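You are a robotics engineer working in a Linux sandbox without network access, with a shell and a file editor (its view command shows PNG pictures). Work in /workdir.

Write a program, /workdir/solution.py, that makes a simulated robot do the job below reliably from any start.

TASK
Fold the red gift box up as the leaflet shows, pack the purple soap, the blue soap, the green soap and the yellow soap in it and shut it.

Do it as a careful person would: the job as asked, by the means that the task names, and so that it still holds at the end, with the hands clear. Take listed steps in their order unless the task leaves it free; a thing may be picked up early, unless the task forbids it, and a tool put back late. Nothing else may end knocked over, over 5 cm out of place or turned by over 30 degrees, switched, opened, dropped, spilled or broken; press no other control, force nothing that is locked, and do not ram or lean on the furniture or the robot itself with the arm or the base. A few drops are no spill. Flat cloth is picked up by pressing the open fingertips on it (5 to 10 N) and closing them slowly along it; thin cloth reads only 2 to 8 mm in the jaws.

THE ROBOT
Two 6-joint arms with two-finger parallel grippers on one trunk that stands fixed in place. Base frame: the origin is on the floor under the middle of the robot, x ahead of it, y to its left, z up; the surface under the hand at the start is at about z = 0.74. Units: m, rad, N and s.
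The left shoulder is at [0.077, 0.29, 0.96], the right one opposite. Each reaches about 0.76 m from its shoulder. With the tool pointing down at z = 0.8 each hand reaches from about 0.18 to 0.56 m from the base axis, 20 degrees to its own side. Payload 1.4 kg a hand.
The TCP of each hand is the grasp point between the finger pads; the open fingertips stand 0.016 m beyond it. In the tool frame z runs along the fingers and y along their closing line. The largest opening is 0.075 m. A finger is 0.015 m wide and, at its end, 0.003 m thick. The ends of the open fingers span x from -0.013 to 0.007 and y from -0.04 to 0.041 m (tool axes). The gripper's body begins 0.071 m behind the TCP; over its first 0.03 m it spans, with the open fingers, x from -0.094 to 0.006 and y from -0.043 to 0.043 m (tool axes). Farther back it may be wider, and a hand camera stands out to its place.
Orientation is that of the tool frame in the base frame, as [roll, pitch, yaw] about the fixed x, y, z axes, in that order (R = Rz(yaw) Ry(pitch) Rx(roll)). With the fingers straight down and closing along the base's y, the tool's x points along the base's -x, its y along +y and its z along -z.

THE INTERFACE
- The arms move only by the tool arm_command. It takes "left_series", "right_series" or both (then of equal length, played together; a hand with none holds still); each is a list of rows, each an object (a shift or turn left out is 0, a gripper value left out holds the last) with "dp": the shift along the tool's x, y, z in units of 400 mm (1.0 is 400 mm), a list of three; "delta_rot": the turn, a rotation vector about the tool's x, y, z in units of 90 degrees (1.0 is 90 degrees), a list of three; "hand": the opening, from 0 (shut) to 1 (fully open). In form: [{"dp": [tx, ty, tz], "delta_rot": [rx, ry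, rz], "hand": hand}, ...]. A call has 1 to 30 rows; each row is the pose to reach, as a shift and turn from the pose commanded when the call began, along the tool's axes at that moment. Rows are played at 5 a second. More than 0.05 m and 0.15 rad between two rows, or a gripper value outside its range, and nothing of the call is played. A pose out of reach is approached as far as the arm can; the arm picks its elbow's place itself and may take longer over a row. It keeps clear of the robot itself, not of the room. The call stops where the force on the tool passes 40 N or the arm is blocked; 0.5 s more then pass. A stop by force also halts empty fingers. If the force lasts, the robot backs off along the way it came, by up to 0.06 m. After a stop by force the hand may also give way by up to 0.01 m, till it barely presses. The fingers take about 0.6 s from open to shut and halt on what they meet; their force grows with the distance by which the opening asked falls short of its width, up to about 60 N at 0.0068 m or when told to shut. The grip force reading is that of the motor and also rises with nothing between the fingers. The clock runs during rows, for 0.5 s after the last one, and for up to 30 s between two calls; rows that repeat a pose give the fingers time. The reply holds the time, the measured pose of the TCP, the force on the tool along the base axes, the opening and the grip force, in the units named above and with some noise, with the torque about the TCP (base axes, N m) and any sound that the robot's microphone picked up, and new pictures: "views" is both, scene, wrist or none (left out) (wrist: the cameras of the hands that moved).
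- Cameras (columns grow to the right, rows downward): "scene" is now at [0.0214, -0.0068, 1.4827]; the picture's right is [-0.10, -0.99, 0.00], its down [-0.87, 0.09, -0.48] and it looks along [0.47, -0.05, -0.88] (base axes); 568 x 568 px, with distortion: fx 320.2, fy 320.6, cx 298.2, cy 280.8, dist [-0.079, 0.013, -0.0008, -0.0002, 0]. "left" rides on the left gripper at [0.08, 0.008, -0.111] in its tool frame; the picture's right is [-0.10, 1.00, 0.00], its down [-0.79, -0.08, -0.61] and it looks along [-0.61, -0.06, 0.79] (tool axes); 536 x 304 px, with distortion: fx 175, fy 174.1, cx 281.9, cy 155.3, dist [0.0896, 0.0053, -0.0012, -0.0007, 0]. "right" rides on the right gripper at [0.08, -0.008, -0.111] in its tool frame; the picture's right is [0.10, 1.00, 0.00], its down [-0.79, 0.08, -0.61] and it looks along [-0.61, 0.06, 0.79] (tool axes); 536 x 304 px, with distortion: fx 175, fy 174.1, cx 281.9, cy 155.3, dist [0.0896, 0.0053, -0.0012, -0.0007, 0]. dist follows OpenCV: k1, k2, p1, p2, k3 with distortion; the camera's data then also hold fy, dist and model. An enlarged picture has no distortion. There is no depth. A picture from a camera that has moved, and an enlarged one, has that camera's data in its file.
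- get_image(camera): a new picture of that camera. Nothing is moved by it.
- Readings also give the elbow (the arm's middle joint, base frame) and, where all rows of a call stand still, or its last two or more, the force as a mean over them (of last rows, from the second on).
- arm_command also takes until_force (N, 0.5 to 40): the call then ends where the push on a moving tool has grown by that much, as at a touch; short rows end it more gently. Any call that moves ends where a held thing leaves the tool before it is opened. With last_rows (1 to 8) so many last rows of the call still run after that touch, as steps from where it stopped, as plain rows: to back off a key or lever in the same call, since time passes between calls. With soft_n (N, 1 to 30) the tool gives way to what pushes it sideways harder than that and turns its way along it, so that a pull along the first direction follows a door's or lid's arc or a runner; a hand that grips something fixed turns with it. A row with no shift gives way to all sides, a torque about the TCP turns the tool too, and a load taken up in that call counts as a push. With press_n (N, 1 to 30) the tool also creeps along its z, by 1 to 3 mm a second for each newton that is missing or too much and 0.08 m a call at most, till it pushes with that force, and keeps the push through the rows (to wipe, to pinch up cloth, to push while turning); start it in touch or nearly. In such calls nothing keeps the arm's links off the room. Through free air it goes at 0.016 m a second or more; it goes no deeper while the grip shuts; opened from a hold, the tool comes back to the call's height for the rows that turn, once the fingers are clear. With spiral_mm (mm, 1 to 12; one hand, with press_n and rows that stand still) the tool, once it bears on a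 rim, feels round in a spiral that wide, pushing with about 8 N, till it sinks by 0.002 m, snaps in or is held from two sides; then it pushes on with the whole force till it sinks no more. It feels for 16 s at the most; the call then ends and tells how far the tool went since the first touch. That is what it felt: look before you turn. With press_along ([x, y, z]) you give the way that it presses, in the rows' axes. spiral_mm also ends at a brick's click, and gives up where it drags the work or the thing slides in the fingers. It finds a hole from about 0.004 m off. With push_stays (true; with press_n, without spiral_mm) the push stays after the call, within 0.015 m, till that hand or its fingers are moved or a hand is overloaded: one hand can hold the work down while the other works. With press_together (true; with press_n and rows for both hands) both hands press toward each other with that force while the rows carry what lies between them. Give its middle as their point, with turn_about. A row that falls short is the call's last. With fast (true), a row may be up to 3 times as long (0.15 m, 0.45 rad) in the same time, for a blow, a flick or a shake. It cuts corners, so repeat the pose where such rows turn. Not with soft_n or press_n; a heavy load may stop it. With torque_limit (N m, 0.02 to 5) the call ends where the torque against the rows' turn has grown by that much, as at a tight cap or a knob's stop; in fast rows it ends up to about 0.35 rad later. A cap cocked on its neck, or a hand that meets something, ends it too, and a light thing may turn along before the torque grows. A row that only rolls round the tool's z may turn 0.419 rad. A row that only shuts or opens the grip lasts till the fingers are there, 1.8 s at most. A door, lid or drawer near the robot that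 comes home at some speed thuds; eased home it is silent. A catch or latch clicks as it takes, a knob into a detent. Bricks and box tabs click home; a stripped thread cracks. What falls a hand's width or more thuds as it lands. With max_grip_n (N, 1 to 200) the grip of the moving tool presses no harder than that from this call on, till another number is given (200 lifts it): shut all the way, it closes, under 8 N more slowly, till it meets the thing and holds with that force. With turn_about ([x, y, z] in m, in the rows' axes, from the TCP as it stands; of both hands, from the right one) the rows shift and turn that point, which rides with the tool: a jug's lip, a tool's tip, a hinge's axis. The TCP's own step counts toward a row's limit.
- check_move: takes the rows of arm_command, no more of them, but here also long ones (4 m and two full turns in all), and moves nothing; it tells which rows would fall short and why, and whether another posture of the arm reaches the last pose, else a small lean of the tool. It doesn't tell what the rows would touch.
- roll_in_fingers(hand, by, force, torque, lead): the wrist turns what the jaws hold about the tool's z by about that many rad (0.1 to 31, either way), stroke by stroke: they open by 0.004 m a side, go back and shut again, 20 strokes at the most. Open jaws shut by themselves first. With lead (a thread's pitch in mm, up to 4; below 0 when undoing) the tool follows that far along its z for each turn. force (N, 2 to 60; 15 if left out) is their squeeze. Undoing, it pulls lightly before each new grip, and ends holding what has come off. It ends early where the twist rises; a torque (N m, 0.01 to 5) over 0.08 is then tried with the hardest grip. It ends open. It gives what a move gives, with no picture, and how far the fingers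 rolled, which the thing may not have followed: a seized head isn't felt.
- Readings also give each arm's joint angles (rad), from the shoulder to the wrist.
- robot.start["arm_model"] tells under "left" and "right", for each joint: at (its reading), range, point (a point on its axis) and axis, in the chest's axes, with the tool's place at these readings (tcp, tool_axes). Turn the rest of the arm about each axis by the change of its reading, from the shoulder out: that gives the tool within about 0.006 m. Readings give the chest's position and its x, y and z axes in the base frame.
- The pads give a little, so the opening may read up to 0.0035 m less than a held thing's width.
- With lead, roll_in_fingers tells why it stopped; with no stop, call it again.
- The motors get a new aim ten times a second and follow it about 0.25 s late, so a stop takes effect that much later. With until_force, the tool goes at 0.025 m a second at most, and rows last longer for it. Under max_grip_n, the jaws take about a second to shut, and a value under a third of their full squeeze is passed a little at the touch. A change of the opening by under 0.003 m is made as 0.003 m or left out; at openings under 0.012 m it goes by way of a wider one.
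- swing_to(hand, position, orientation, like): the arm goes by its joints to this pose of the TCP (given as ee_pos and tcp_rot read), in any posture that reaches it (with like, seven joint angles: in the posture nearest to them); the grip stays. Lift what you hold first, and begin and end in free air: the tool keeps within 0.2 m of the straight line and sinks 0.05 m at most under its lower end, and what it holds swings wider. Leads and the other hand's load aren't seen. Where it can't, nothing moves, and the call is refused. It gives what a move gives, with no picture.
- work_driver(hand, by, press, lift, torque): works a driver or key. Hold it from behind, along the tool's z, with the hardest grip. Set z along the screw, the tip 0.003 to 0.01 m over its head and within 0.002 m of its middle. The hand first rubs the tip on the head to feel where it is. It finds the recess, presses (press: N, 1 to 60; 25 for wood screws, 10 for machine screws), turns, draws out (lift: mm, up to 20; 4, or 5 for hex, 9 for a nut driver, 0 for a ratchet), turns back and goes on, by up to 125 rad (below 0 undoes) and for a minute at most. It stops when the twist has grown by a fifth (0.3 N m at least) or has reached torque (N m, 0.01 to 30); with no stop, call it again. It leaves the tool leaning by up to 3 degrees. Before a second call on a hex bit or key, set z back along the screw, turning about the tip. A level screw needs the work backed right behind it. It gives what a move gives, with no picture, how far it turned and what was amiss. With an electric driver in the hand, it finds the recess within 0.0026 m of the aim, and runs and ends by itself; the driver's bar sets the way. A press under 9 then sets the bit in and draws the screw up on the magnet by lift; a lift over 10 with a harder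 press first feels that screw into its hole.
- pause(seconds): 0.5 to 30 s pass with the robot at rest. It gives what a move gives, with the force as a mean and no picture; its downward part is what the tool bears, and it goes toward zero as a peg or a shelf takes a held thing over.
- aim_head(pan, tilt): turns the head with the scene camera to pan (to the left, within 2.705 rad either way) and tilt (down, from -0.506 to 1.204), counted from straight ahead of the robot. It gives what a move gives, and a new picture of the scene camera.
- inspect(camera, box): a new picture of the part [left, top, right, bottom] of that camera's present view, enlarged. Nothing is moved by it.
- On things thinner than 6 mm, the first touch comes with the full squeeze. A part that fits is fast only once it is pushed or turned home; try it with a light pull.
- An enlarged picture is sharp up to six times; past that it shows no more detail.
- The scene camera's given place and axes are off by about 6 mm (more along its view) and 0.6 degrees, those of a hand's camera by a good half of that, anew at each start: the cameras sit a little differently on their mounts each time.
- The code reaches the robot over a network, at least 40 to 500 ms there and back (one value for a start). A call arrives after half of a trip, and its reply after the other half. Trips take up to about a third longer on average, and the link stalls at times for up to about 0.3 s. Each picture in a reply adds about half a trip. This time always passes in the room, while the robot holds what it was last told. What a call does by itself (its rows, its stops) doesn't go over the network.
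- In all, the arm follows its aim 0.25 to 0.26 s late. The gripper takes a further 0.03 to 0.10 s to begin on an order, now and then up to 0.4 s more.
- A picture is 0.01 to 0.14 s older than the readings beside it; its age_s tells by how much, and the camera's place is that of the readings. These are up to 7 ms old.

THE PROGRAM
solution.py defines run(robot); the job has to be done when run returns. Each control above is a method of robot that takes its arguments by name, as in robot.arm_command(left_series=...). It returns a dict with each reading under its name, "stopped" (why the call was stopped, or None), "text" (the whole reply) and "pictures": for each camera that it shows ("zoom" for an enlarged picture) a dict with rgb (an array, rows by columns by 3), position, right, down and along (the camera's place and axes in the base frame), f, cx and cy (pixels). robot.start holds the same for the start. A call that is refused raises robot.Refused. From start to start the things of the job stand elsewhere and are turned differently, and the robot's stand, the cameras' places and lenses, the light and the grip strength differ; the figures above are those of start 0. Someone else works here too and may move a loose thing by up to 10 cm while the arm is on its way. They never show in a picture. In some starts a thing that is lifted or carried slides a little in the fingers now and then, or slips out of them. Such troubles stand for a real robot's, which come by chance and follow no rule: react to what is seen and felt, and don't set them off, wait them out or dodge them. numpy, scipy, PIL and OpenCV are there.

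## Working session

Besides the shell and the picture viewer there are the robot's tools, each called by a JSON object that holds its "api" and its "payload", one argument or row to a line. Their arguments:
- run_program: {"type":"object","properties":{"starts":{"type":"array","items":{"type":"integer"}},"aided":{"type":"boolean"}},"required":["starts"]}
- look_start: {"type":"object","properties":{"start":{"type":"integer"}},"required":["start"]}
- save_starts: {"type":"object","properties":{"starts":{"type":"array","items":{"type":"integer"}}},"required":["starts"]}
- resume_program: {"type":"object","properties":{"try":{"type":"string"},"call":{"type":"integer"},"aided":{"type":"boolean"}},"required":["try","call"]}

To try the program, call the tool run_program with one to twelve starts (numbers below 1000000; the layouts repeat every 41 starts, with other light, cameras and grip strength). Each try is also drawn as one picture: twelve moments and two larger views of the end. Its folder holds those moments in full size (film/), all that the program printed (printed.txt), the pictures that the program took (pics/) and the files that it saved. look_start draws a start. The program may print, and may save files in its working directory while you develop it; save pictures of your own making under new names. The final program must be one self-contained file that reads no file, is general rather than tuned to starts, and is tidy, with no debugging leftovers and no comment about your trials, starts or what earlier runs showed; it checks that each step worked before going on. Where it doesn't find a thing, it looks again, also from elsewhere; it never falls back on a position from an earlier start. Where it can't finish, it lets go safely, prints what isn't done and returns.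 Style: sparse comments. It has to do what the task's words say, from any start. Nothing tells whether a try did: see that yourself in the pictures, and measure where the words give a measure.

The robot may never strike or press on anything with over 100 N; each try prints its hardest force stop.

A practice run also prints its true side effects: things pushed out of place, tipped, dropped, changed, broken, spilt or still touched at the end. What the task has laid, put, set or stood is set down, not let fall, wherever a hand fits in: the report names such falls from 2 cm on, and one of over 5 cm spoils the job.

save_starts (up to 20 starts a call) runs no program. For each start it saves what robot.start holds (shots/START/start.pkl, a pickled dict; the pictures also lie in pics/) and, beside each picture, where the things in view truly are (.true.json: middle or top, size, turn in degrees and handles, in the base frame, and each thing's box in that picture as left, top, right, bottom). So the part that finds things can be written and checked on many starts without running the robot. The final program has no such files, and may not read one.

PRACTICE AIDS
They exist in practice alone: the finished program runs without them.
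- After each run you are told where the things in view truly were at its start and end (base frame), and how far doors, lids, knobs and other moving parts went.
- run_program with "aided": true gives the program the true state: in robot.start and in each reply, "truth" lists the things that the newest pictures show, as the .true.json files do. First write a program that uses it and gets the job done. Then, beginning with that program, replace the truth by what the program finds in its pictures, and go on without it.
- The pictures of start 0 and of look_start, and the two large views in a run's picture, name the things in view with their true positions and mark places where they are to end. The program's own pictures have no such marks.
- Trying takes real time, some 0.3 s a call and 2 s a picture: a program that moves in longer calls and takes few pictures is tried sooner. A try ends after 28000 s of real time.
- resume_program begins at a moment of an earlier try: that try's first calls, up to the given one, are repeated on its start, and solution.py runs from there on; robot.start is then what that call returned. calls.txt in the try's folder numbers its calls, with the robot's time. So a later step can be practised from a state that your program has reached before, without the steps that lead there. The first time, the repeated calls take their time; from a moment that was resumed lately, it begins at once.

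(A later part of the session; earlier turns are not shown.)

{"api": "run_program", "payload": {
  "starts": [127,129,133,134,136,137,138,140,141,142],
  "aided": true
}}

```text
start 127: the program ran to its end; ended at 1506 s after 775 calls; force stops 7, the hardest at 48 N; side effects: none; picture: runs/099_start127/film.png
truly, at the start (base frame, m): red gift box middle [0.257, -0.073, 0.741], turned 144.0 degrees; soap middle [0.489, 0.233, 0.75], turned 8.0 degrees; red gift box inside top [0.256, -0.074, 0.743], turned 144.0 degrees; soap middle [0.685, 0.133, 0.75], turned 94.0 degrees; soap middle [0.411, 0.116, 0.75], turned 142.0 degrees; soap middle [0.547, 0.054, 0.75], turned 4.0 degrees; red gift box inner wall middle [0.354, 0.061, 0.741], turned to 0.0 degrees (shut 90.0, open 0.0); red gift box wall top middle [0.338, 0.039, 0.741], turned to -0.0 degrees (shut 90.0, open 0.0); red gift box right front ear middle [0.23, 0.086, 0.741], turned to -0.0 degrees (shut 90.0, open 0.0); red gift box front wall middle [0.322, 0.017, 0.741], turned to -0.0 degrees (shut 90.0, open 0.0); red gift box right side middle [0.164, -0.005, 0.741], turned to 0.0 degrees (shut 90.0, open 0.0); red gift box left side middle [0.351, -0.14, 0.741], turned to 0.0 degrees (shut 90.0, open 0.0); red gift box back wall middle [0.193, -0.163, 0.741], turned to -0.0 degrees (shut 90.0, open 0.0); red gift box left front ear middle [0.417, -0.049, 0.741], turned to -0.0 degrees (shut 90.0, open 0.0); red gift box left back ear middle [0.286, -0.23, 0.741], turned to 0.0 degrees (shut 90.0, open 0.0); red gift box lid middle [0.131, -0.248, 0.741], turned to 0.0 degrees (shut 90.0, open 0.0)
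truly, at the end (base frame, m): red gift box middle [0.531, 0.142, 0.741], turned 158.0 degrees; soap middle [0.502, 0.183, 0.753], turned -23.0 degrees; gift box leaflet middle [0.435, -0.335, 0.875], turned -133.0 degrees; red gift box right side middle [0.446, 0.176, 0.766], turned to 89.6 degrees (shut 90.0, open 0.0); red gift box right lid wing middle [0.449, 0.171, 0.768], turned to 90.6 degrees (shut 90.0, open 0.0); red gift box wall top middle [0.563, 0.219, 0.79], turned to 81.6 degrees (shut 90.0, open 0.0); red gift box right back ear middle [0.44, 0.09, 0.766], turned to 91.1 degrees (shut 90.0, open 0.0); red gift box inner wall middle [0.561, 0.216, 0.767], turned to 97.5 degrees (shut 90.0, open 0.0); red gift box front wall middle [0.564, 0.222, 0.766], turned to 89.5 degrees (shut 90.0, open 0.0); red gift box lid flap middle [0.56, 0.212, 0.763], turned to 86.8 degrees (shut 90.0, open 0.0); red gift box lid middle [0.529, 0.136, 0.786], turned to 93.3 degrees (shut 90.0, open 0.0); red gift box back wall middle [0.498, 0.061, 0.766], turned to 89.0 degrees (shut 90.0, open 0.0)
truly, parts that move: red gift box inner wall turns from 90 (shut) to 0 (open) degrees: 0 at the start, -0.1 to 121.9 on the way, 97.5 at the end; red gift box wall top turns from 90 (shut) to 0 (open) degrees: -0 at the start, -0 to 88.7 on the way, 81.6 at the end; red gift box right front ear turns from 90 (shut) to 0 (open) degrees: -0 at the start, -25.3 to 170.4 on the way, 89.6 at the end; red gift box front wall turns from 90 (shut) to 0 (open) degrees: -0 at the start, -0.3 to 99.5 on the way, 89.5 at the end; red gift box right side turns from 90 (shut) to 0 (open) degrees: 0 at the start, 0 to 147.7 on the way, 89.6 at the end; red gift box left side turns from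 90 (shut) to 0 (open) degrees: 0 at the start, 0 to 151.1 on the way, 88.9 at the end; red gift box back wall turns from 90 (shut) to 0 (open) degrees: -0 at the start, -0.2 to 91.4 on the way, 89 at the end; red gift box left front ear turns from 90 (shut) to 0 (open) degrees: -0 at the start, -40.9 to 157.4 on the way, 89.6 at the end
cal5 cal9 plan draw(80) pkL(10) pkL(9) pkL(4) pkL(1) dra dra side+L=83 tow tow tow tow side-R=83 fe+L=-9 fe+L=95 tow tow tow tow fe-R=81 tow frontL=0,0,0 frontL=41,6,14 tow rollL !355:stop=48,11,25 rollL !369:stop=49,11,24 tow rollL=49,11,25 rollL !405:stop=55,17,34 rollL !424:slip !425:slip prs !434:click, click=89,77,87 VIS[fe-80/90 rim77/87] be-R=98 tow be+R=89 wing+L=15 wing+L=89 wing-R=91 flapR=65 lidR=25,3 backR=16,41 PKL(178) PKL(3) PKL(4) !656:slip PKL(196) PKL(2) PKL(1) shutR !695:stop=6,44,67 tow shutR !713:stop=8,41,67 shutR !726:stop=8,42,67 tow shutR !744:stop=6,43,66 shutR=45,43,72 shutR=89,90,86 DONE | n=774 clock=1500 t=2391

start 129: the program ran to its end; ended at 1512 s after 755 calls; force stops 3, the hardest at 42 N; side effects: none; picture: runs/099_start129/film.png
truly, at the start (base frame, m): red gift box middle [0.375, -0.193, 0.741], turned -175.0 degrees; soap middle [0.529, 0.063, 0.75], turned 127.0 degrees; red gift box inside top [0.375, -0.195, 0.743], turned -175.0 degrees; soap middle [0.56, 0.255, 0.75], turned -1.0 degrees; soap middle [0.426, 0.075, 0.75], turned 166.0 degrees; soap middle [0.33, 0.112, 0.75], turned -70.0 degrees; red gift box front wall middle [0.365, -0.083, 0.741], turned to -0.0 degrees (shut 90.0, open 0.0); red gift box right front ear middle [0.249, -0.092, 0.741], turned to -0.0 degrees (shut 90.0, open 0.0); red gift box right side middle [0.26, -0.204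, 0.741], turned to 0.0 degrees (shut 90.0, open 0.0); red gift box wall top middle [0.362, -0.055, 0.741], turned to -0.0 degrees (shut 90.0, open 0.0); red gift box inner wall middle [0.36, -0.029, 0.741], turned to 0.0 degrees (shut 90.0, open 0.0); red gift box left front ear middle [0.479, -0.07, 0.741], turned to -0.0 degrees (shut 90.0, open 0.0); red gift box right back ear middle [0.27, -0.313, 0.741], turned to 0.0 degrees (shut 90.0, open 0.0); red gift box back wall middle [0.385, -0.303, 0.741], turned to -0.0 degrees (shut 90.0, open 0.0); red gift box left side middle [0.49, -0.182, 0.741], turned to 0.0 degrees (shut 90.0, open 0.0); red gift box left back ear middle [0.5, -0.292, 0.741], turned to 0.0 degrees (shut 90.0, open 0.0)
truly, at the end (base frame, m): red gift box middle [0.407, 0.279, 0.741], turned 166.0 degrees; soap middle [0.359, 0.249, 0.753], turned 165.0 degrees; red gift box inside top [0.407, 0.278, 0.743], turned 166.0 degrees; soap middle [0.377, 0.312, 0.753], turned -15.0 degrees; soap middle [0.436, 0.23, 0.753], turned 166.0 degrees; soap middle [0.464, 0.291, 0.753], turned -19.0 degrees; red gift box right side middle [0.319, 0.302, 0.766], turned to 90.7 degrees (shut 90.0, open 0.0); red gift box wall top middle [0.428, 0.36, 0.79], turned to 87.8 degrees (shut 90.0, open 0.0); red gift box front wall middle [0.428, 0.364, 0.766], turned to 89.4 degrees (shut 90.0, open 0.0); red gift box inner wall middle [0.427, 0.357, 0.766], turned to 91.4 degrees (shut 90.0, open 0.0); red gift box right back ear middle [0.324, 0.212, 0.765], turned to 84.3 degrees (shut 90.0, open 0.0); red gift box right lid wing middle [0.278, 0.124, 0.828], turned to 91.0 degrees (shut 90.0, open 0.0); red gift box back wall middle [0.38, 0.173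, 0.75], turned to 19.4 degrees (shut 90.0, open 0.0); red gift box left side middle [0.496, 0.257, 0.766], turned to 89.1 degrees (shut 90.0, open 0.0); red gift box left back ear middle [0.451, 0.186, 0.766], turned to 97.4 degrees (shut 90.0, open 0.0); red gift box lid middle [0.36, 0.093, 0.812], turned to 22.6 degrees (shut 90.0, open 0.0)
truly, parts that move: red gift box front wall turns from 90 (shut) to 0 (open) degrees: -0 at the start, -0.2 to 91.8 on the way, 89.4 at the end; red gift box right front ear turns from 90 (shut) to 0 (open) degrees: -0 at the start, -77.6 to 148 on the way, 89.6 at the end; red gift box right side turns from 90 (shut) to 0 (open) degrees: 0 at the start, 0 to 160.9 on the way, 90.7 at the end; red gift box wall top turns from 90 (shut) to 0 (open) degrees: -0 at the start, -0.1 to 89.8 on the way, 87.8 at the end; red gift box inner wall turns from 90 (shut) to 0 (open) degrees: 0 at the start, -0.4 to 121.5 on the way, 91.4 at the end; red gift box left front ear turns from 90 (shut) to 0 (open) degrees: -0 at the start, -31.2 to 150.6 on the way, 89.6 at the end; red gift box right back ear turns from 90 (shut) to 0 (open) degrees: 0 at the start, -77.5 to 172 on the way, 84.3 at the end; red gift box back wall turns from 90 (shut) to 0 (open) degrees: -0 at the start, -0.7 to 57.4 on the way, 19.4 at the end
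cal9 cal10 plan pkL(3) pkL(2) pkL(5) dra dra dra side+R=84 tow side-R=78 fe+L=76 tow VIS[be--18/-50 flap0/-38] tow VIS[be--19/-50 flap0/-38] fe-R=-12 VIS[be--18/-50 flap0/-38] fe-R=76 VIS[be--19/-50 flap0/-38] frontR=0,1,3 VIS[be--21/-50 flap0/-38] tow VIS[flap0/-39] tow VIS[flap0/-34] frontL !303:stop=2,3,6 VIS[flap0/-34] frontL=40,6,14 VIS[flap0/-34] rollL=52,15,31 VIS[flap0/-34] rollL !360:slip !361:slip prs !368:click, click=92,85,93 VIS[flap0/-33] be+R !389:stop=-18 VIS[flap0/-33] be+R=-17 VIS[flap0/-33] tow VIS[flap0/-38] be+L=89 VIS[flap0/-38] tow VIS[flap0/-34] tow VIS[flap0/-33] be-L=-18 VIS[flap0/-33] be-L=-17 VIS[flap0/-33] be-L=-17 VIS[flap0/-33] be-R=61 VIS[flap0/-32] tow VIS[flap0/-32] be-L=95 VIS[flap0/-32] wing+R=72 VIS[flap0/-9] wing+R=91 VIS[flap0/-9] tow wing-L=62 VIS[flap0/-9] wing-L=89 VIS[flap0/-9] flapR=57 lidR=20,6 backR !676:stop=10,26 backR !690:the right fore=20,24 PKL(3) PKL(5) PKL(2) soapgone PKL(210) PKL(13) tow FAILED no hand can move the box | n=754 clock=1505 t=2497

start 133: the program ran to its end; ended at 1338 s after 741 calls; force stops 0; side effects: none; picture: runs/099_start133/film.png
truly, at the start (base frame, m): red gift box middle [0.301, -0.119, 0.741], turned 113.0 degrees; soap middle [0.503, 0.121, 0.75], turned 82.0 degrees; red gift box inside top [0.299, -0.12, 0.743], turned 113.0 degrees; soap middle [0.717, 0.182, 0.75], turned 123.0 degrees; soap middle [0.547, 0.046, 0.75], turned -130.0 degrees; soap middle [0.616, -0.043, 0.75], turned 152.0 degrees; red gift box front wall middle [0.403, -0.076, 0.741], turned to -0.0 degrees (shut 90.0, open 0.0); red gift box left side middle [0.346, -0.226, 0.741], turned to 0.0 degrees (shut 90.0, open 0.0); red gift box back wall middle [0.199, -0.163,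 0.741], turned to -0.0 degrees (shut 90.0, open 0.0); red gift box right side middle [0.255, -0.013, 0.741], turned to 0.0 degrees (shut 90.0, open 0.0); red gift box wall top middle [0.428, -0.065, 0.741], turned to -0.0 degrees (shut 90.0, open 0.0); red gift box left front ear middle [0.449, -0.182, 0.741], turned to -0.0 degrees (shut 90.0, open 0.0); red gift box inner wall middle [0.453, -0.055, 0.741], turned to -0.0 degrees (shut 90.0, open 0.0); red gift box left back ear middle [0.244, -0.269, 0.741], turned to 0.0 degrees (shut 90.0, open 0.0); red gift box right front ear middle [0.359, 0.031, 0.741], turned to -0.0 degrees (shut 90.0, open 0.0); red gift box right back ear middle [0.154, -0.056, 0.741], turned to 0.0 degrees (shut 90.0, open 0.0)
truly, at the end (base frame, m): soap middle [0.607, 0.069, 0.753], turned 148.0 degrees; gift box leaflet middle [0.526, -0.319, 0.875], turned -132.0 degrees
truly, parts that move: red gift box front wall turns from 90 (shut) to 0 (open) degrees: -0 at the start, -0.2 to 92.4 on the way, 89.4 at the end; red gift box left side turns from 90 (shut) to 0 (open) degrees: 0 at the start, 0 to 160 on the way, 89.6 at the end; red gift box back wall turns from 90 (shut) to 0 (open) degrees: -0 at the start, -0.4 to 87.6 on the way, 87.5 at the end; red gift box right side turns from 90 (shut) to 0 (open) degrees: 0 at the start, 0 to 161.1 on the way, 89.6 at the end; red gift box wall top turns from 90 (shut) to 0 (open) degrees: -0 at the start, -0 to 89.6 on the way, 87.7 at the end; red gift box left front ear turns from 90 (shut) to 0 (open) degrees: -0 at the start, -74.9 to 163.3 on the way, 89.6 at the end; red gift box inner wall turns from 90 (shut) to 0 (open) degrees: -0 at the start, -0 to 121.3 on the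 way, 91.4 at the end; red gift box left back ear turns from 90 (shut) to 0 (open) degrees: 0 at the start, -74.9 to 172 on the way, 89.9 at the end
cal6 cal8 plan pkL(4) soapgone pkL(278) draw(72) pkL(9) pkL(5) side+L=88 tow side-R=86 fe+L=72 tow fe-R=85 tow frontL=40,5,12 tow rollL prs prs prs prs prs prs=43,6,14 tow rollL=51,11,24 rollL !373:slip prs prs prs prs prs prs=53,49,64 rollL=52,49,64 rollL !483:slip prs !492:click, click=91,84,92 be+R=89 be-R=90 tow wing+L=93 wing-R=92 tow flapR=58 lidR=31,0 backR=19,40 PKL(5) PKL(6) PKL(9) PKL(3) shutR=87,91,86 DONE | n=740 clock=1332 t=2183

start 134: the program ran to its end; ended at 1194 s after 685 calls; force stops 2, the hardest at 49 N; side effects: none; picture: runs/099_start134/film.png
truly, at the start (base frame, m): red gift box middle [0.308, -0.17, 0.741], turned 128.0 degrees; soap middle [0.523, 0.053, 0.75], turned -119.0 degrees; red gift box inside top [0.307, -0.171, 0.743], turned 128.0 degrees; soap middle [0.461, 0.119, 0.75], turned -128.0 degrees; soap middle [0.661, -0.04, 0.75], turned -164.0 degrees; soap middle [0.652, 0.118, 0.75], turned -62.0 degrees; red gift box front wall middle [0.396, -0.102, 0.741], turned to -0.0 degrees (shut 90.0, open 0.0); red gift box left side middle [0.379, -0.261, 0.741], turned to 0.0 degrees (shut 90.0, open 0.0); red gift box wall top middle [0.417, -0.085, 0.741], turned to -0.0 degrees (shut 90.0, open 0.0); red gift box left front ear middle [0.468, -0.192, 0.741], turned to -0.0 degrees (shut 90.0, open 0.0); red gift box inner wall middle [0.439, -0.069, 0.741], turned to 0.0 degrees (shut 90.0, open 0.0); red gift box right side middle [0.237, -0.079, 0.741], turned to 0.0 degrees (shut 90.0, open 0.0); red gift box back wall middle [0.221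, -0.238, 0.741], turned to -0.0 degrees (shut 90.0, open 0.0); red gift box right front ear middle [0.326, -0.01, 0.741], turned to -0.0 degrees (shut 90.0, open 0.0); red gift box left back ear middle [0.292, -0.329, 0.741], turned to 0.0 degrees (shut 90.0, open 0.0); gift box leaflet middle [0.479, -0.423, 0.875], turned -135.0 degrees
truly, at the end (base frame, m): red gift box middle [0.559, 0.183, 0.747], turned 152.0 degrees; soap middle [0.278, -0.073, 0.75], turned 93.0 degrees; red gift box inside top [0.558, 0.182, 0.749], turned 152.0 degrees; soap middle [0.651, 0.301, 0.75], turned 127.0 degrees; soap middle [0.451, -0.115, 0.75], turned 163.0 degrees; soap middle [0.586, 0.293, 0.75], turned -28.0 degrees; gift box leaflet middle [0.472, -0.438, 0.875], turned -136.0 degrees; red gift box lid flap middle [0.419, -0.08, 0.803], turned to 56.5 degrees (shut 90.0, open 0.0)
truly, parts that move: red gift box front wall turns from 90 (shut) to 0 (open) degrees: -0 at the start, -0.2 to 91 on the way, 89.4 at the end; red gift box left side turns from 90 (shut) to 0 (open) degrees: 0 at the start, 0 to 157.1 on the way, 89.2 at the end; red gift box wall top turns from 90 (shut) to 0 (open) degrees: -0 at the start, -0 to 90.4 on the way, 85.3 at the end; red gift box left front ear turns from 90 (shut) to 0 (open) degrees: -0 at the start, -33.8 to 157.1 on the way, 89.6 at the end; red gift box inner wall turns from 90 (shut) to 0 (open) degrees: 0 at the start, 0 to 121.1 on the way, 93.9 at the end; red gift box right side turns from 90 (shut) to 0 (open) degrees: 0 at the start, 0 to 151.5 on the way, 89.2 at the end; red gift box back wall turns from 90 (shut) to 0 (open) degrees: -0 at the start, -0.4 to 31.5 on the way, 4.3 at the end; red gift box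 right front ear turns from 90 (shut) to 0 (open) degrees: -0 at the start, -39.3 to 140.6 on the way, 89.6 at the end
cal9 cal10 plan pkL(9) pkR(2) pkL(10) pkL(12) side+L=13 side+L=87 side-R=84 VIS[be+-32/-23] fe+L=73 tow tow fe-R=81 tow frontL=40,6,14 rollL !292:slip !293:slip prs prs prs !321:click, click=90,84,92 be-R=91 tow be+R=88 wing+L=0 wing+L=58 wing+L=91 wing-R=90 flapR=56 lidR=32,0 backR=4,45 plan pkL(3) draw(69) pkL(216) draw(84) pkR(92) !658:stop !659:stop FAILED the yellow soap is not to be seen | n=684 clock=1190 t=2000

start 136: the program ran to its end; ended at 1539 s after 688 calls; force stops 2, the hardest at 52 N; side effects: none; picture: runs/099_start136/film.png
truly, at the start (base frame, m): red gift box middle [0.254, -0.158, 0.741], turned 147.0 degrees; soap middle [0.393, 0.11, 0.75], turned 104.0 degrees; red gift box inside top [0.254, -0.16, 0.743], turned 147.0 degrees; soap middle [0.568, 0.241, 0.75], turned -75.0 degrees; soap middle [0.481, 0.049, 0.75], turned 152.0 degrees; soap middle [0.542, 0.114, 0.75], turned -45.0 degrees; red gift box left side middle [0.351, -0.222, 0.741], turned to 0.0 degrees (shut 90.0, open 0.0); red gift box left front ear middle [0.413, -0.128, 0.741], turned to -0.0 degrees (shut 90.0, open 0.0); red gift box front wall middle [0.315, -0.066, 0.741], turned to -0.0 degrees (shut 90.0, open 0.0); red gift box wall top middle [0.33, -0.043, 0.741], turned to -0.0 degrees (shut 90.0, open 0.0); red gift box left back ear middle [0.29, -0.314, 0.741], turned to 0.0 degrees (shut 90.0, open 0.0); gift box leaflet middle [0.434, -0.402, 0.875], turned -135.0 degrees; red gift box inner wall middle [0.345, -0.02, 0.741], turned to 0.0 degrees (shut 90.0, open 0.0); red gift box back wall middle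 [0.194, -0.251, 0.741], turned to -0.0 degrees (shut 90.0, open 0.0); red gift box right side middle [0.158, -0.095, 0.741], turned to 0.0 degrees (shut 90.0, open 0.0); red gift box right front ear middle [0.22, -0.001, 0.741], turned to -0.0 degrees (shut 90.0, open 0.0)
truly, at the end (base frame, m): soap middle [0.444, 0.081, 0.753], turned -31.0 degrees; gift box leaflet middle [0.436, -0.404, 0.875], turned -135.0 degrees; red gift box right side middle [0.424, 0.141, 0.766], turned to 89.6 degrees (shut 90.0, open 0.0); red gift box right lid wing middle [0.426, 0.134, 0.769], turned to 91.6 degrees (shut 90.0, open 0.0); red gift box wall top middle [0.546, 0.164, 0.79], turned to 85.2 degrees (shut 90.0, open 0.0); red gift box front wall middle [0.548, 0.167, 0.766], turned to 89.4 degrees (shut 90.0, open 0.0); red gift box inner wall middle [0.544, 0.161, 0.766], turned to 93.9 degrees (shut 90.0, open 0.0); red gift box lid flap middle [0.542, 0.157, 0.766], turned to 85.9 degrees (shut 90.0, open 0.0); red gift box right back ear middle [0.404, 0.056, 0.766], turned to 90.3 degrees (shut 90.0, open 0.0)
truly, parts that move: red gift box left side turns from 90 (shut) to 0 (open) degrees: 0 at the start, 0 to 160.4 on the way, 90 at the end; red gift box left front ear turns from 90 (shut) to 0 (open) degrees: -0 at the start, -76.4 to 158.2 on the way, 89.6 at the end; red gift box front wall turns from 90 (shut) to 0 (open) degrees: -0 at the start, -0.2 to 91.1 on the way, 89.4 at the end; red gift box wall top turns from 90 (shut) to 0 (open) degrees: -0 at the start, -0 to 89.8 on the way, 85.2 at the end; red gift box left back ear turns from 90 (shut) to 0 (open) degrees: 0 at the start, -76.3 to 172 on the way, 90.1 at the end; red gift box inner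 wall turns from 90 (shut) to 0 (open) degrees: 0 at the start, 0 to 121.3 on the way, 93.9 at the end; red gift box back wall turns from 90 (shut) to 0 (open) degrees: -0 at the start, -1 to 89.4 on the way, 87.5 at the end; red gift box right side turns from 90 (shut) to 0 (open) degrees: 0 at the start, 0 to 159.6 on the way, 89.6 at the end
cal9 cal10 plan soapgone pkR(278) pkR(5) pkL(3) pkL(8) dra dra dra side+L=84 side-R=89 fe+L=81 tow fe-R=84 plan pkL(6) pkL(2) pkL(4) tow frontL=39,7,15 tow rollL !308:slip prs !316:click, click=91,79,88 VIS[rim79/89] be-R=92 be+L=90 tow plan pkR(3) pkL(9) wing+L=92 wing-R=93 flapR=66 lidR !491:stop=10,2 lidR=28,2 backR=20,45 PKL(21) PKL(21) VIS[flap75/65] PKL(7) PKL(3) PKL(6) PKL(8) PKL(7) PKL(25) draw(85) PKL(9) tow shutR !668:stop=9,46,68 shutR=88,94,86 DONE | n=687 clock=1533 t=2319

start 137: the program ran to its end; ended at 512 s after 241 calls; force stops 0; side effects: none; picture: runs/099_start137/film.png
truly, at the start (base frame, m): red gift box middle [0.258, -0.208, 0.741], turned 143.0 degrees; soap middle [0.39, -0.023, 0.75], turned 125.0 degrees; red gift box inside top [0.257, -0.209, 0.743], turned 143.0 degrees; soap middle [0.588, 0.048, 0.75], turned -138.0 degrees; soap middle [0.584, -0.189, 0.75], turned -143.0 degrees; soap middle [0.483, -0.049, 0.75], turned -140.0 degrees; red gift box left side middle [0.351, -0.277, 0.741], turned to 0.0 degrees (shut 90.0, open 0.0); red gift box left front ear middle [0.418, -0.188, 0.741], turned to -0.0 degrees (shut 90.0, open 0.0); red gift box front wall middle [0.325, -0.119, 0.741], turned to -0.0 degrees (shut 90.0, open 0.0); red gift box wall top middle [0.342, -0.097, 0.741], turned to -0.0 degrees (shut 90.0, open 0.0); red gift box left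 back ear middle [0.284, -0.365, 0.741], turned to 0.0 degrees (shut 90.0, open 0.0); red gift box inner wall middle [0.358, -0.076, 0.741], turned to 0.0 degrees (shut 90.0, open 0.0); red gift box back wall middle [0.192, -0.296, 0.741], turned to -0.0 degrees (shut 90.0, open 0.0); red gift box right side middle [0.166, -0.138, 0.741], turned to 0.0 degrees (shut 90.0, open 0.0); gift box leaflet middle [0.432, -0.467, 0.875], turned -135.0 degrees; red gift box right front ear middle [0.234, -0.048, 0.741], turned to -0.0 degrees (shut 90.0, open 0.0)
truly, at the end (base frame, m): red gift box middle [0.355, -0.185, 0.741], turned 146.0 degrees; soap middle [0.552, 0.201, 0.75], turned 169.0 degrees; red gift box inside top [0.354, -0.187, 0.743], turned 146.0 degrees; soap middle [0.565, 0.102, 0.75], turned 135.0 degrees; soap middle [0.48, 0.131, 0.75], turned -112.0 degrees; soap middle [0.643, 0.141, 0.75], turned 138.0 degrees; gift box leaflet middle [0.447, -0.473, 0.875], turned -135.0 degrees; red gift box left back ear middle [0.375, -0.331, 0.765], turned to -6.2 degrees (shut 90.0, open 0.0); red gift box left lid wing middle [0.321, -0.426, 0.742], turned to 0.0 degrees (shut 90.0, open 0.0); red gift box lid middle [0.235, -0.365, 0.742], turned to -0.1 degrees (shut 90.0, open 0.0); red gift box back wall middle [0.293, -0.277, 0.742], turned to 0.0 degrees (shut 90.0, open 0.0); red gift box lid flap middle [0.178, -0.449, 0.741], turned to 0.0 degrees (shut 90.0, open 0.0); red gift box left side middle [0.434, -0.238, 0.765], turned to 81.2 degrees (shut 90.0, open 0.0); red gift box right side middle [0.272, -0.13, 0.764], turned to 70.9 degrees (shut 90.0, open 0.0); red gift box left front ear middle [0.496, -0.145, 0.765], turned to -0.6 degrees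 (shut 90.0, open 0.0); red gift box right front ear middle [0.345, -0.067, 0.773], turned to 70.5 degrees (shut 90.0, open 0.0)
truly, parts that move: red gift box left side turns from 90 (shut) to 0 (open) degrees: 0 at the start, 0 to 143.1 on the way, 81.2 at the end; red gift box left front ear turns from 90 (shut) to 0 (open) degrees: -0 at the start, -14.2 to -0 on the way, -0.6 at the end; red gift box front wall turns from 90 (shut) to 0 (open) degrees: -0 at the start, -0.1 to 0.2 on the way, 0.1 at the end; red gift box wall top turns from 90 (shut) to 0 (open) degrees: -0 at the start, -0 to 0.4 on the way, 0.4 at the end; red gift box left back ear turns from 90 (shut) to 0 (open) degrees: 0 at the start, -19.1 to 0.2 on the way, -6.2 at the end; red gift box inner wall turns from 90 (shut) to 0 (open) degrees: 0 at the start, 0 to 0 on the way, -0 at the end; red gift box back wall turns from 90 (shut) to 0 (open) degrees: -0 at the start, -0 to 0.1 on the way, 0 at the end; red gift box right side turns from 90 (shut) to 0 (open) degrees: 0 at the start, 0 to 148.1 on the way, 70.9 at the end
cal8 cal8 plan pkL(3) pkL(7) pkR(3) pkR(8) dra dra side+L=118 VIS[be+-26/-16 side+118/87] plan pkL(2) pkL(2) side-R=82 VIS[be+-26/-16 side+120/86] fe+L=-5 VIS[be+-25/-16 side+117/76] fe+L=-7 VIS[side+118/71] tow FAILED no hand can move the box | n=240 clock=504 t=1149

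start 138: the program ran to its end; ended at 1092 s after 587 calls; force stops 0; side effects: none; picture: runs/099_start138/film.png
truly, at the start (base frame, m): red gift box middle [0.401, -0.139, 0.741], turned 131.0 degrees; soap middle [0.474, 0.114, 0.75], turned -138.0 degrees; red gift box inside top [0.4, -0.14, 0.743], turned 131.0 degrees; soap middle [0.633, 0.147, 0.75], turned 42.0 degrees; soap middle [0.719, 0.036, 0.75], turned 157.0 degrees; soap middle [0.753, 0.228, 0.75], turned 5.0 degrees; red gift box right side middle [0.326, -0.051, 0.741], turned to 0.0 degrees (shut 90.0, open 0.0); red gift box right back ear middle [0.242, -0.123, 0.741], turned to 0.0 degrees (shut 90.0, open 0.0); red gift box back wall middle [0.317, -0.211, 0.741], turned to -0.0 degrees (shut 90.0, open 0.0); red gift box right front ear middle [0.411, 0.022, 0.741], turned to -0.0 degrees (shut 90.0, open 0.0); red gift box front wall middle [0.485, -0.066, 0.741], turned to -0.0 degrees (shut 90.0, open 0.0); red gift box right lid wing middle [0.166, -0.201, 0.741], turned to 0.0 degrees (shut 90.0, open 0.0); red gift box lid middle [0.237, -0.279, 0.741], turned to 0.0 degrees (shut 90.0, open 0.0); red gift box wall top middle [0.506, -0.048, 0.741], turned to -0.0 degrees (shut 90.0, open 0.0); red gift box left side middle [0.476, -0.226, 0.741], turned to 0.0 degrees (shut 90.0, open 0.0); red gift box left back ear middle [0.392, -0.298, 0.741], turned to 0.0 degrees (shut 90.0, open 0.0)
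truly, at the end (base frame, m): red gift box middle [0.611, 0.077, 0.741], turned -180.0 degrees; soap middle [0.572, 0.102, 0.753], turned -179.0 degrees; red gift box inside top [0.611, 0.075, 0.743], turned -180.0 degrees; soap middle [0.651, 0.038, 0.753], turned -2.0 degrees; soap middle [0.796, 0.031, 0.75], turned 158.0 degrees; soap middle [0.653, 0.104, 0.753], turned 0.0 degrees; gift box leaflet middle [0.573, -0.326, 0.875], turned -135.0 degrees; red gift box right lid wing middle [0.525, -0.085, 0.84], turned to 89.6 degrees (shut 90.0, open 0.0); red gift box lid flap middle [0.612, -0.133, 0.913], turned to 58.3 degrees (shut 90.0, open 0.0)
truly, parts that move: red gift box right side turns from 90 (shut) to 0 (open) degrees: 0 at the start, 0 to 160 on the way, 89.7 at the end; red gift box right back ear turns from 90 (shut) to 0 (open) degrees: 0 at the start, -72.9 to 172 on the way, 88.1 at the end; red gift box back wall turns from 90 (shut) to 0 (open) degrees: -0 at the start, -0.2 to 60.8 on the way, 20.1 at the end; red gift box right front ear turns from 90 (shut) to 0 (open) degrees: -0 at the start, -73 to 142.9 on the way, 89.6 at the end; red gift box front wall turns from 90 (shut) to 0 (open) degrees: -0 at the start, -0.2 to 91 on the way, 89.7 at the end; red gift box right lid wing turns from 90 (shut) to 0 (open) degrees: 0 at the start, 0 to 172 on the way, 89.6 at the end; red gift box lid turns from 90 (shut) to 0 (open) degrees: 0 at the start, -0.1 to 93.8 on the way, 37.8 at the end; red gift box wall top turns from 90 (shut) to 0 (open) degrees: -0 at the start, -0 to 90.9 on the way, 72.8 at the end
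cal9 cal10 plan pkL(7) soapgone pkL(295) side+L=84 tow tow side-R=81 tow fe-R=80 tow fe+L=73 frontL=39,6,14 rollL !236:slip !237:slip prs prs prs prs prs !281:click, click=90,84,92 be+R=88 be-R=89 tow wing+L=91 wing-R=90 flapR=59 lidR=31,0 plan pkL(1) backR=21,43 PKL(2) PKL(9) PKL(2) PKL(3) tow tow tow tow tow tow tow tow tow tow tow tow VIS[rim85/76 inner93/103] VIS[rim85/76 inner93/103] tow VIS[rim85/74 inner93/105] VIS[rim85/74 inner93/105] tow FAILED the soaps are not all in the box | n=586 clock=1089 t=1760

start 140: the program ran to its end; ended at 903 s after 470 calls; force stops 0; side effects: gift ocean on the floor; gift box lid is still touched; gift box flap is still touched; picture: runs/099_start140/film.png
truly, at the start (base frame, m): red gift box middle [0.505, -0.21, 0.741], turned 157.0 degrees; soap middle [0.492, 0.088, 0.75], turned 29.0 degrees; red gift box inside top [0.505, -0.211, 0.743], turned 157.0 degrees; soap middle [0.452, 0.198, 0.75], turned 108.0 degrees; soap middle [0.632, 0.14, 0.75], turned 13.0 degrees; soap middle [0.556, 0.223, 0.75], turned -88.0 degrees; red gift box right side middle [0.399, -0.164, 0.741], turned to 0.0 degrees (shut 90.0, open 0.0); red gift box right front ear middle [0.443, -0.061, 0.741], turned to -0.0 degrees (shut 90.0, open 0.0); red gift box right back ear middle [0.356, -0.266, 0.741], turned to 0.0 degrees (shut 90.0, open 0.0); red gift box front wall middle [0.549, -0.108, 0.741], turned to -0.0 degrees (shut 90.0, open 0.0); red gift box wall top middle [0.559, -0.082, 0.741], turned to -0.0 degrees (shut 90.0, open 0.0); red gift box inner wall middle [0.57, -0.058, 0.741], turned to -0.0 degrees (shut 90.0, open 0.0); red gift box back wall middle [0.462, -0.312, 0.741], turned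 to -0.0 degrees (shut 90.0, open 0.0); red gift box right lid wing middle [0.322, -0.37, 0.741], turned to 0.0 degrees (shut 90.0, open 0.0); red gift box lid middle [0.421, -0.409, 0.741], turned to -0.0 degrees (shut 90.0, open 0.0); red gift box left side middle [0.612, -0.255, 0.741], turned to 0.0 degrees (shut 90.0, open 0.0)
truly, at the end (base frame, m): soap middle [0.392, 0.275, 0.75], turned -2.0 degrees; soap middle [0.372, 0.451, 0.01], turned 58.0 degrees; soap middle [0.455, 0.335, 0.75], turned -19.0 degrees; soap middle [0.488, 0.249, 0.75], turned -149.0 degrees; red gift box right lid wing middle [0.028, 0.502, 0.918], turned to 91.7 degrees (shut 90.0, open 0.0)
truly, parts that move: red gift box right side turns from 90 (shut) to 0 (open) degrees: 0 at the start, 0 to 150.7 on the way, 89.1 at the end; red gift box right front ear turns from 90 (shut) to 0 (open) degrees: -0 at the start, -36.1 to 148.9 on the way, 89.6 at the end; red gift box right back ear turns from 90 (shut) to 0 (open) degrees: 0 at the start, -44.5 to 172 on the way, 97.5 at the end; red gift box front wall turns from 90 (shut) to 0 (open) degrees: -0 at the start, -0.6 to 91.1 on the way, 89.4 at the end; red gift box wall top turns from 90 (shut) to 0 (open) degrees: -0 at the start, -0 to 90.5 on the way, 87.9 at the end; red gift box inner wall turns from 90 (shut) to 0 (open) degrees: -0 at the start, -0 to 121.6 on the way, 91.4 at the end; red gift box back wall turns from 90 (shut) to 0 (open) degrees: -0 at the start, -2.1 to 1.5 on the way, -1.5 at the end; red gift box right lid wing turns from 90 (shut) to 0 (open) degrees: 0 at the start, -0.1 to 172 on the way, 91.7 at the end
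cal9 cal10 plan !63:slip pkL(211) pkL(7) pkL(9) pkL(10) pkL(5) dra dra side+L=89 tow side-R=85 fe+L=78 tow fe-R=78 tow tow tow tow frontL=38,8,18 tow rollL !318:slip prs !325:click, click=91,84,92 be+R=94 be-R=90 tow wing+L=23 wing+L=93 wing-R !457:thud FAILED the box is not to be seen as it should stand | n=469 clock=899 t=1679

start 141: the program ran to its end; ended at 1201 s after 634 calls; force stops 0; side effects: none; picture: runs/099_start141/film.png
truly, at the start (base frame, m): red gift box middle [0.299, -0.158, 0.741], turned 132.0 degrees; soap middle [0.477, 0.043, 0.75], turned -37.0 degrees; red gift box inside top [0.298, -0.159, 0.743], turned 132.0 degrees; soap middle [0.573, 0.177, 0.75], turned -51.0 degrees; soap middle [0.574, -0.136, 0.75], turned -141.0 degrees; soap middle [0.661, -0.03, 0.75], turned -102.0 degrees; red gift box right front ear middle [0.305, 0.003, 0.741], turned to -0.0 degrees (shut 90.0, open 0.0); red gift box back wall middle [0.217, -0.232, 0.741], turned to -0.0 degrees (shut 90.0, open 0.0); red gift box inner wall middle [0.422, -0.047, 0.741], turned to 0.0 degrees (shut 90.0, open 0.0); red gift box left side middle [0.377, -0.244, 0.741], turned to 0.0 degrees (shut 90.0, open 0.0); red gift box wall top middle [0.402, -0.066, 0.741], turned to -0.0 degrees (shut 90.0, open 0.0); red gift box right side middle [0.222, -0.072, 0.741], turned to 0.0 degrees (shut 90.0, open 0.0); red gift box front wall middle [0.382, -0.084, 0.741], turned to -0.0 degrees (shut 90.0, open 0.0); red gift box left back ear middle [0.295, -0.318, 0.741], turned to 0.0 degrees (shut 90.0, open 0.0); red gift box right back ear middle [0.14, -0.146, 0.741], turned to 0.0 degrees (shut 90.0, open 0.0); red gift box left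 front ear middle [0.46, -0.168, 0.741], turned to -0.0 degrees (shut 90.0, open 0.0)
truly, at the end (base frame, m): red gift box middle [0.526, 0.061, 0.741], turned 147.0 degrees; soap middle [0.47, 0.053, 0.753], turned -37.0 degrees; red gift box right side middle [0.449, 0.11, 0.766], turned to 89.6 degrees (shut 90.0, open 0.0); red gift box right lid wing middle [0.453, 0.103, 0.768], turned to 97.9 degrees (shut 90.0, open 0.0); gift box leaflet middle [0.523, -0.397, 0.875], turned -135.0 degrees; red gift box wall top middle [0.571, 0.131, 0.79], turned to 84.1 degrees (shut 90.0, open 0.0); red gift box front wall middle [0.573, 0.134, 0.766], turned to 89.4 degrees (shut 90.0, open 0.0); red gift box inner wall middle [0.569, 0.128, 0.767], turned to 95.0 degrees (shut 90.0, open 0.0); red gift box lid flap middle [0.567, 0.124, 0.763], turned to 85.0 degrees (shut 90.0, open 0.0); red gift box right back ear middle [0.427, 0.026, 0.766], turned to 89.7 degrees (shut 90.0, open 0.0); red gift box lid middle [0.522, 0.055, 0.786], turned to 94.7 degrees (shut 90.0, open 0.0)
truly, parts that move: red gift box right front ear turns from 90 (shut) to 0 (open) degrees: -0 at the start, -38.2 to 140.9 on the way, 89.6 at the end; red gift box back wall turns from 90 (shut) to 0 (open) degrees: -0 at the start, -0.2 to 88.6 on the way, 87.6 at the end; red gift box inner wall turns from 90 (shut) to 0 (open) degrees: 0 at the start, -0.3 to 123.2 on the way, 95 at the end; red gift box left side turns from 90 (shut) to 0 (open) degrees: 0 at the start, 0 to 159.9 on the way, 89.6 at the end; red gift box wall top turns from 90 (shut) to 0 (open) degrees: -0 at the start, -0.9 to 91 on the way, 84.1 at the end; red gift box right side turns from 90 (shut) to 0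 (open) degrees: 0 at the start, 0 to 151.1 on the way, 89.6 at the end; red gift box front wall turns from 90 (shut) to 0 (open) degrees: -0 at the start, -0.2 to 91 on the way, 89.4 at the end; red gift box left back ear turns from 90 (shut) to 0 (open) degrees: 0 at the start, -73.7 to 172 on the way, 88.5 at the end
cal10 cal8 plan pkR(6) pkL(4) draw(81) pkL(10) side-R=84 tow side+L=5 side+L=7 side+L=85 fe+L=72 tow fe-R=82 frontL !273:slip=40,5,12 rollL !309:slip prs !314:slip !317:click, click=90,78,88 be-R=90 tow tow be+L=89 wing+L=59 wing+L=99 wing-R=90 tow flapR=56 lidR=33,1 backR=15,43 tow backR=21,41 PKR(3) soapgone PKL(395) soapgone PKL(395) !563:slip PKL(471) PKL(1) PKL(2) PKL(10) shutR=44,77,0 VIS[flap0/43 lid77/47] tow VIS[flap0/43] shutR=88,90,86 DONE | n=633 clock=1196 t=1953

start 142: the program ran to its end; ended at 999 s after 473 calls; force stops 0; side effects: none; picture: runs/099_start142/film.png
truly, at the start (base frame, m): red gift box middle [0.381, -0.195, 0.741], turned 174.0 degrees; soap middle [0.319, 0.068, 0.75], turned 77.0 degrees; red gift box inside top [0.381, -0.197, 0.743], turned 174.0 degrees; soap middle [0.372, 0.214, 0.75], turned 25.0 degrees; soap middle [0.427, 0.116, 0.75], turned -137.0 degrees; soap middle [0.588, 0.078, 0.75], turned -52.0 degrees; red gift box right front ear middle [0.278, -0.071, 0.741], turned to -0.0 degrees (shut 90.0, open 0.0); red gift box front wall middle [0.393, -0.085, 0.741], turned to -0.0 degrees (shut 90.0, open 0.0); red gift box right side middle [0.266, -0.182, 0.741], turned to 0.0 degrees (shut 90.0, open 0.0); red gift box wall top middle [0.396, -0.058, 0.741], turned to -0.0 degrees (shut 90.0, open 0.0); red gift box inner wall middle [0.399, -0.031, 0.741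], turned to 0.0 degrees (shut 90.0, open 0.0); red gift box right back ear middle [0.254, -0.292, 0.741], turned to 0.0 degrees (shut 90.0, open 0.0); red gift box left front ear middle [0.508, -0.096, 0.741], turned to -0.0 degrees (shut 90.0, open 0.0); red gift box back wall middle [0.369, -0.305, 0.741], turned to -0.0 degrees (shut 90.0, open 0.0); red gift box left side middle [0.496, -0.208, 0.741], turned to 0.0 degrees (shut 90.0, open 0.0); red gift box left back ear middle [0.484, -0.317, 0.741], turned to 0.0 degrees (shut 90.0, open 0.0)
truly, at the end (base frame, m): red gift box middle [0.43, 0.112, 0.741], turned 169.0 degrees; red gift box inside top [0.43, 0.11, 0.743], turned 169.0 degrees; soap middle [0.475, 0.129, 0.753], turned -11.0 degrees; soap middle [0.463, 0.065, 0.753], turned -10.0 degrees; soap middle [0.385, 0.081, 0.753], turned -13.0 degrees; red gift box wall top middle [0.446, 0.194, 0.79], turned to 85.2 degrees (shut 90.0, open 0.0); red gift box front wall middle [0.446, 0.197, 0.766], turned to 89.4 degrees (shut 90.0, open 0.0); red gift box inner wall middle [0.445, 0.19, 0.766], turned to 93.9 degrees (shut 90.0, open 0.0); red gift box lid flap middle [0.444, 0.185, 0.764], turned to 85.1 degrees (shut 90.0, open 0.0); red gift box right side middle [0.34, 0.129, 0.766], turned to 89.6 degrees (shut 90.0, open 0.0); red gift box right lid wing middle [0.344, 0.123, 0.768], turned to 92.6 degrees (shut 90.0, open 0.0); red gift box lid middle [0.429, 0.105, 0.786], turned to 94.6 degrees (shut 90.0, open 0.0); red gift box right back ear middle [0.351, 0.042, 0.766], turned to 89.7 degrees (shut 90.0, open 0.0); red gift box left lid wing middle [0.513, 0.091, 0.768], turned to 93.2 degrees (shut 90.0, open 0.0); red gift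 box left side middle [0.52, 0.094, 0.766], turned to 89.6 degrees (shut 90.0, open 0.0); red gift box back wall middle [0.413, 0.026, 0.766], turned to 87.6 degrees (shut 90.0, open 0.0)
truly, parts that move: red gift box right front ear turns from 90 (shut) to 0 (open) degrees: -0 at the start, -77.5 to 148.3 on the way, 89.6 at the end; red gift box front wall turns from 90 (shut) to 0 (open) degrees: -0 at the start, -0.2 to 91.1 on the way, 89.4 at the end; red gift box right side turns from 90 (shut) to 0 (open) degrees: 0 at the start, 0 to 160.8 on the way, 89.6 at the end; red gift box wall top turns from 90 (shut) to 0 (open) degrees: -0 at the start, -0 to 88.3 on the way, 85.2 at the end; red gift box inner wall turns from 90 (shut) to 0 (open) degrees: 0 at the start, -0.1 to 121.3 on the way, 93.9 at the end; red gift box right back ear turns from 90 (shut) to 0 (open) degrees: 0 at the start, -77.5 to 172 on the way, 89.7 at the end; red gift box left front ear turns from 90 (shut) to 0 (open) degrees: -0 at the start, -61.7 to 148.4 on the way, 89.6 at the end; red gift box back wall turns from 90 (shut) to 0 (open) degrees: -0 at the start, -0.3 to 87.6 on the way, 87.6 at the end
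cal9 cal9 plan pkL(4) pkL(6) pkL(6) side+L=88 side-R=87 tow fe+L=80 tow fe-L=79 tow frontL !209:slip=41,7,16 rollL !242:slip prs !249:slip !251:click, click=90,85,94 be+R=90 be-R=92 tow wing+L=94 wing-R=94 flapR=60 lidR=31,0 backR=28,41 PKL(2) PKL(3) PKL(2) PKL(8) shutR=87,94,86 DONE | n=472 clock=994 t=1590
```

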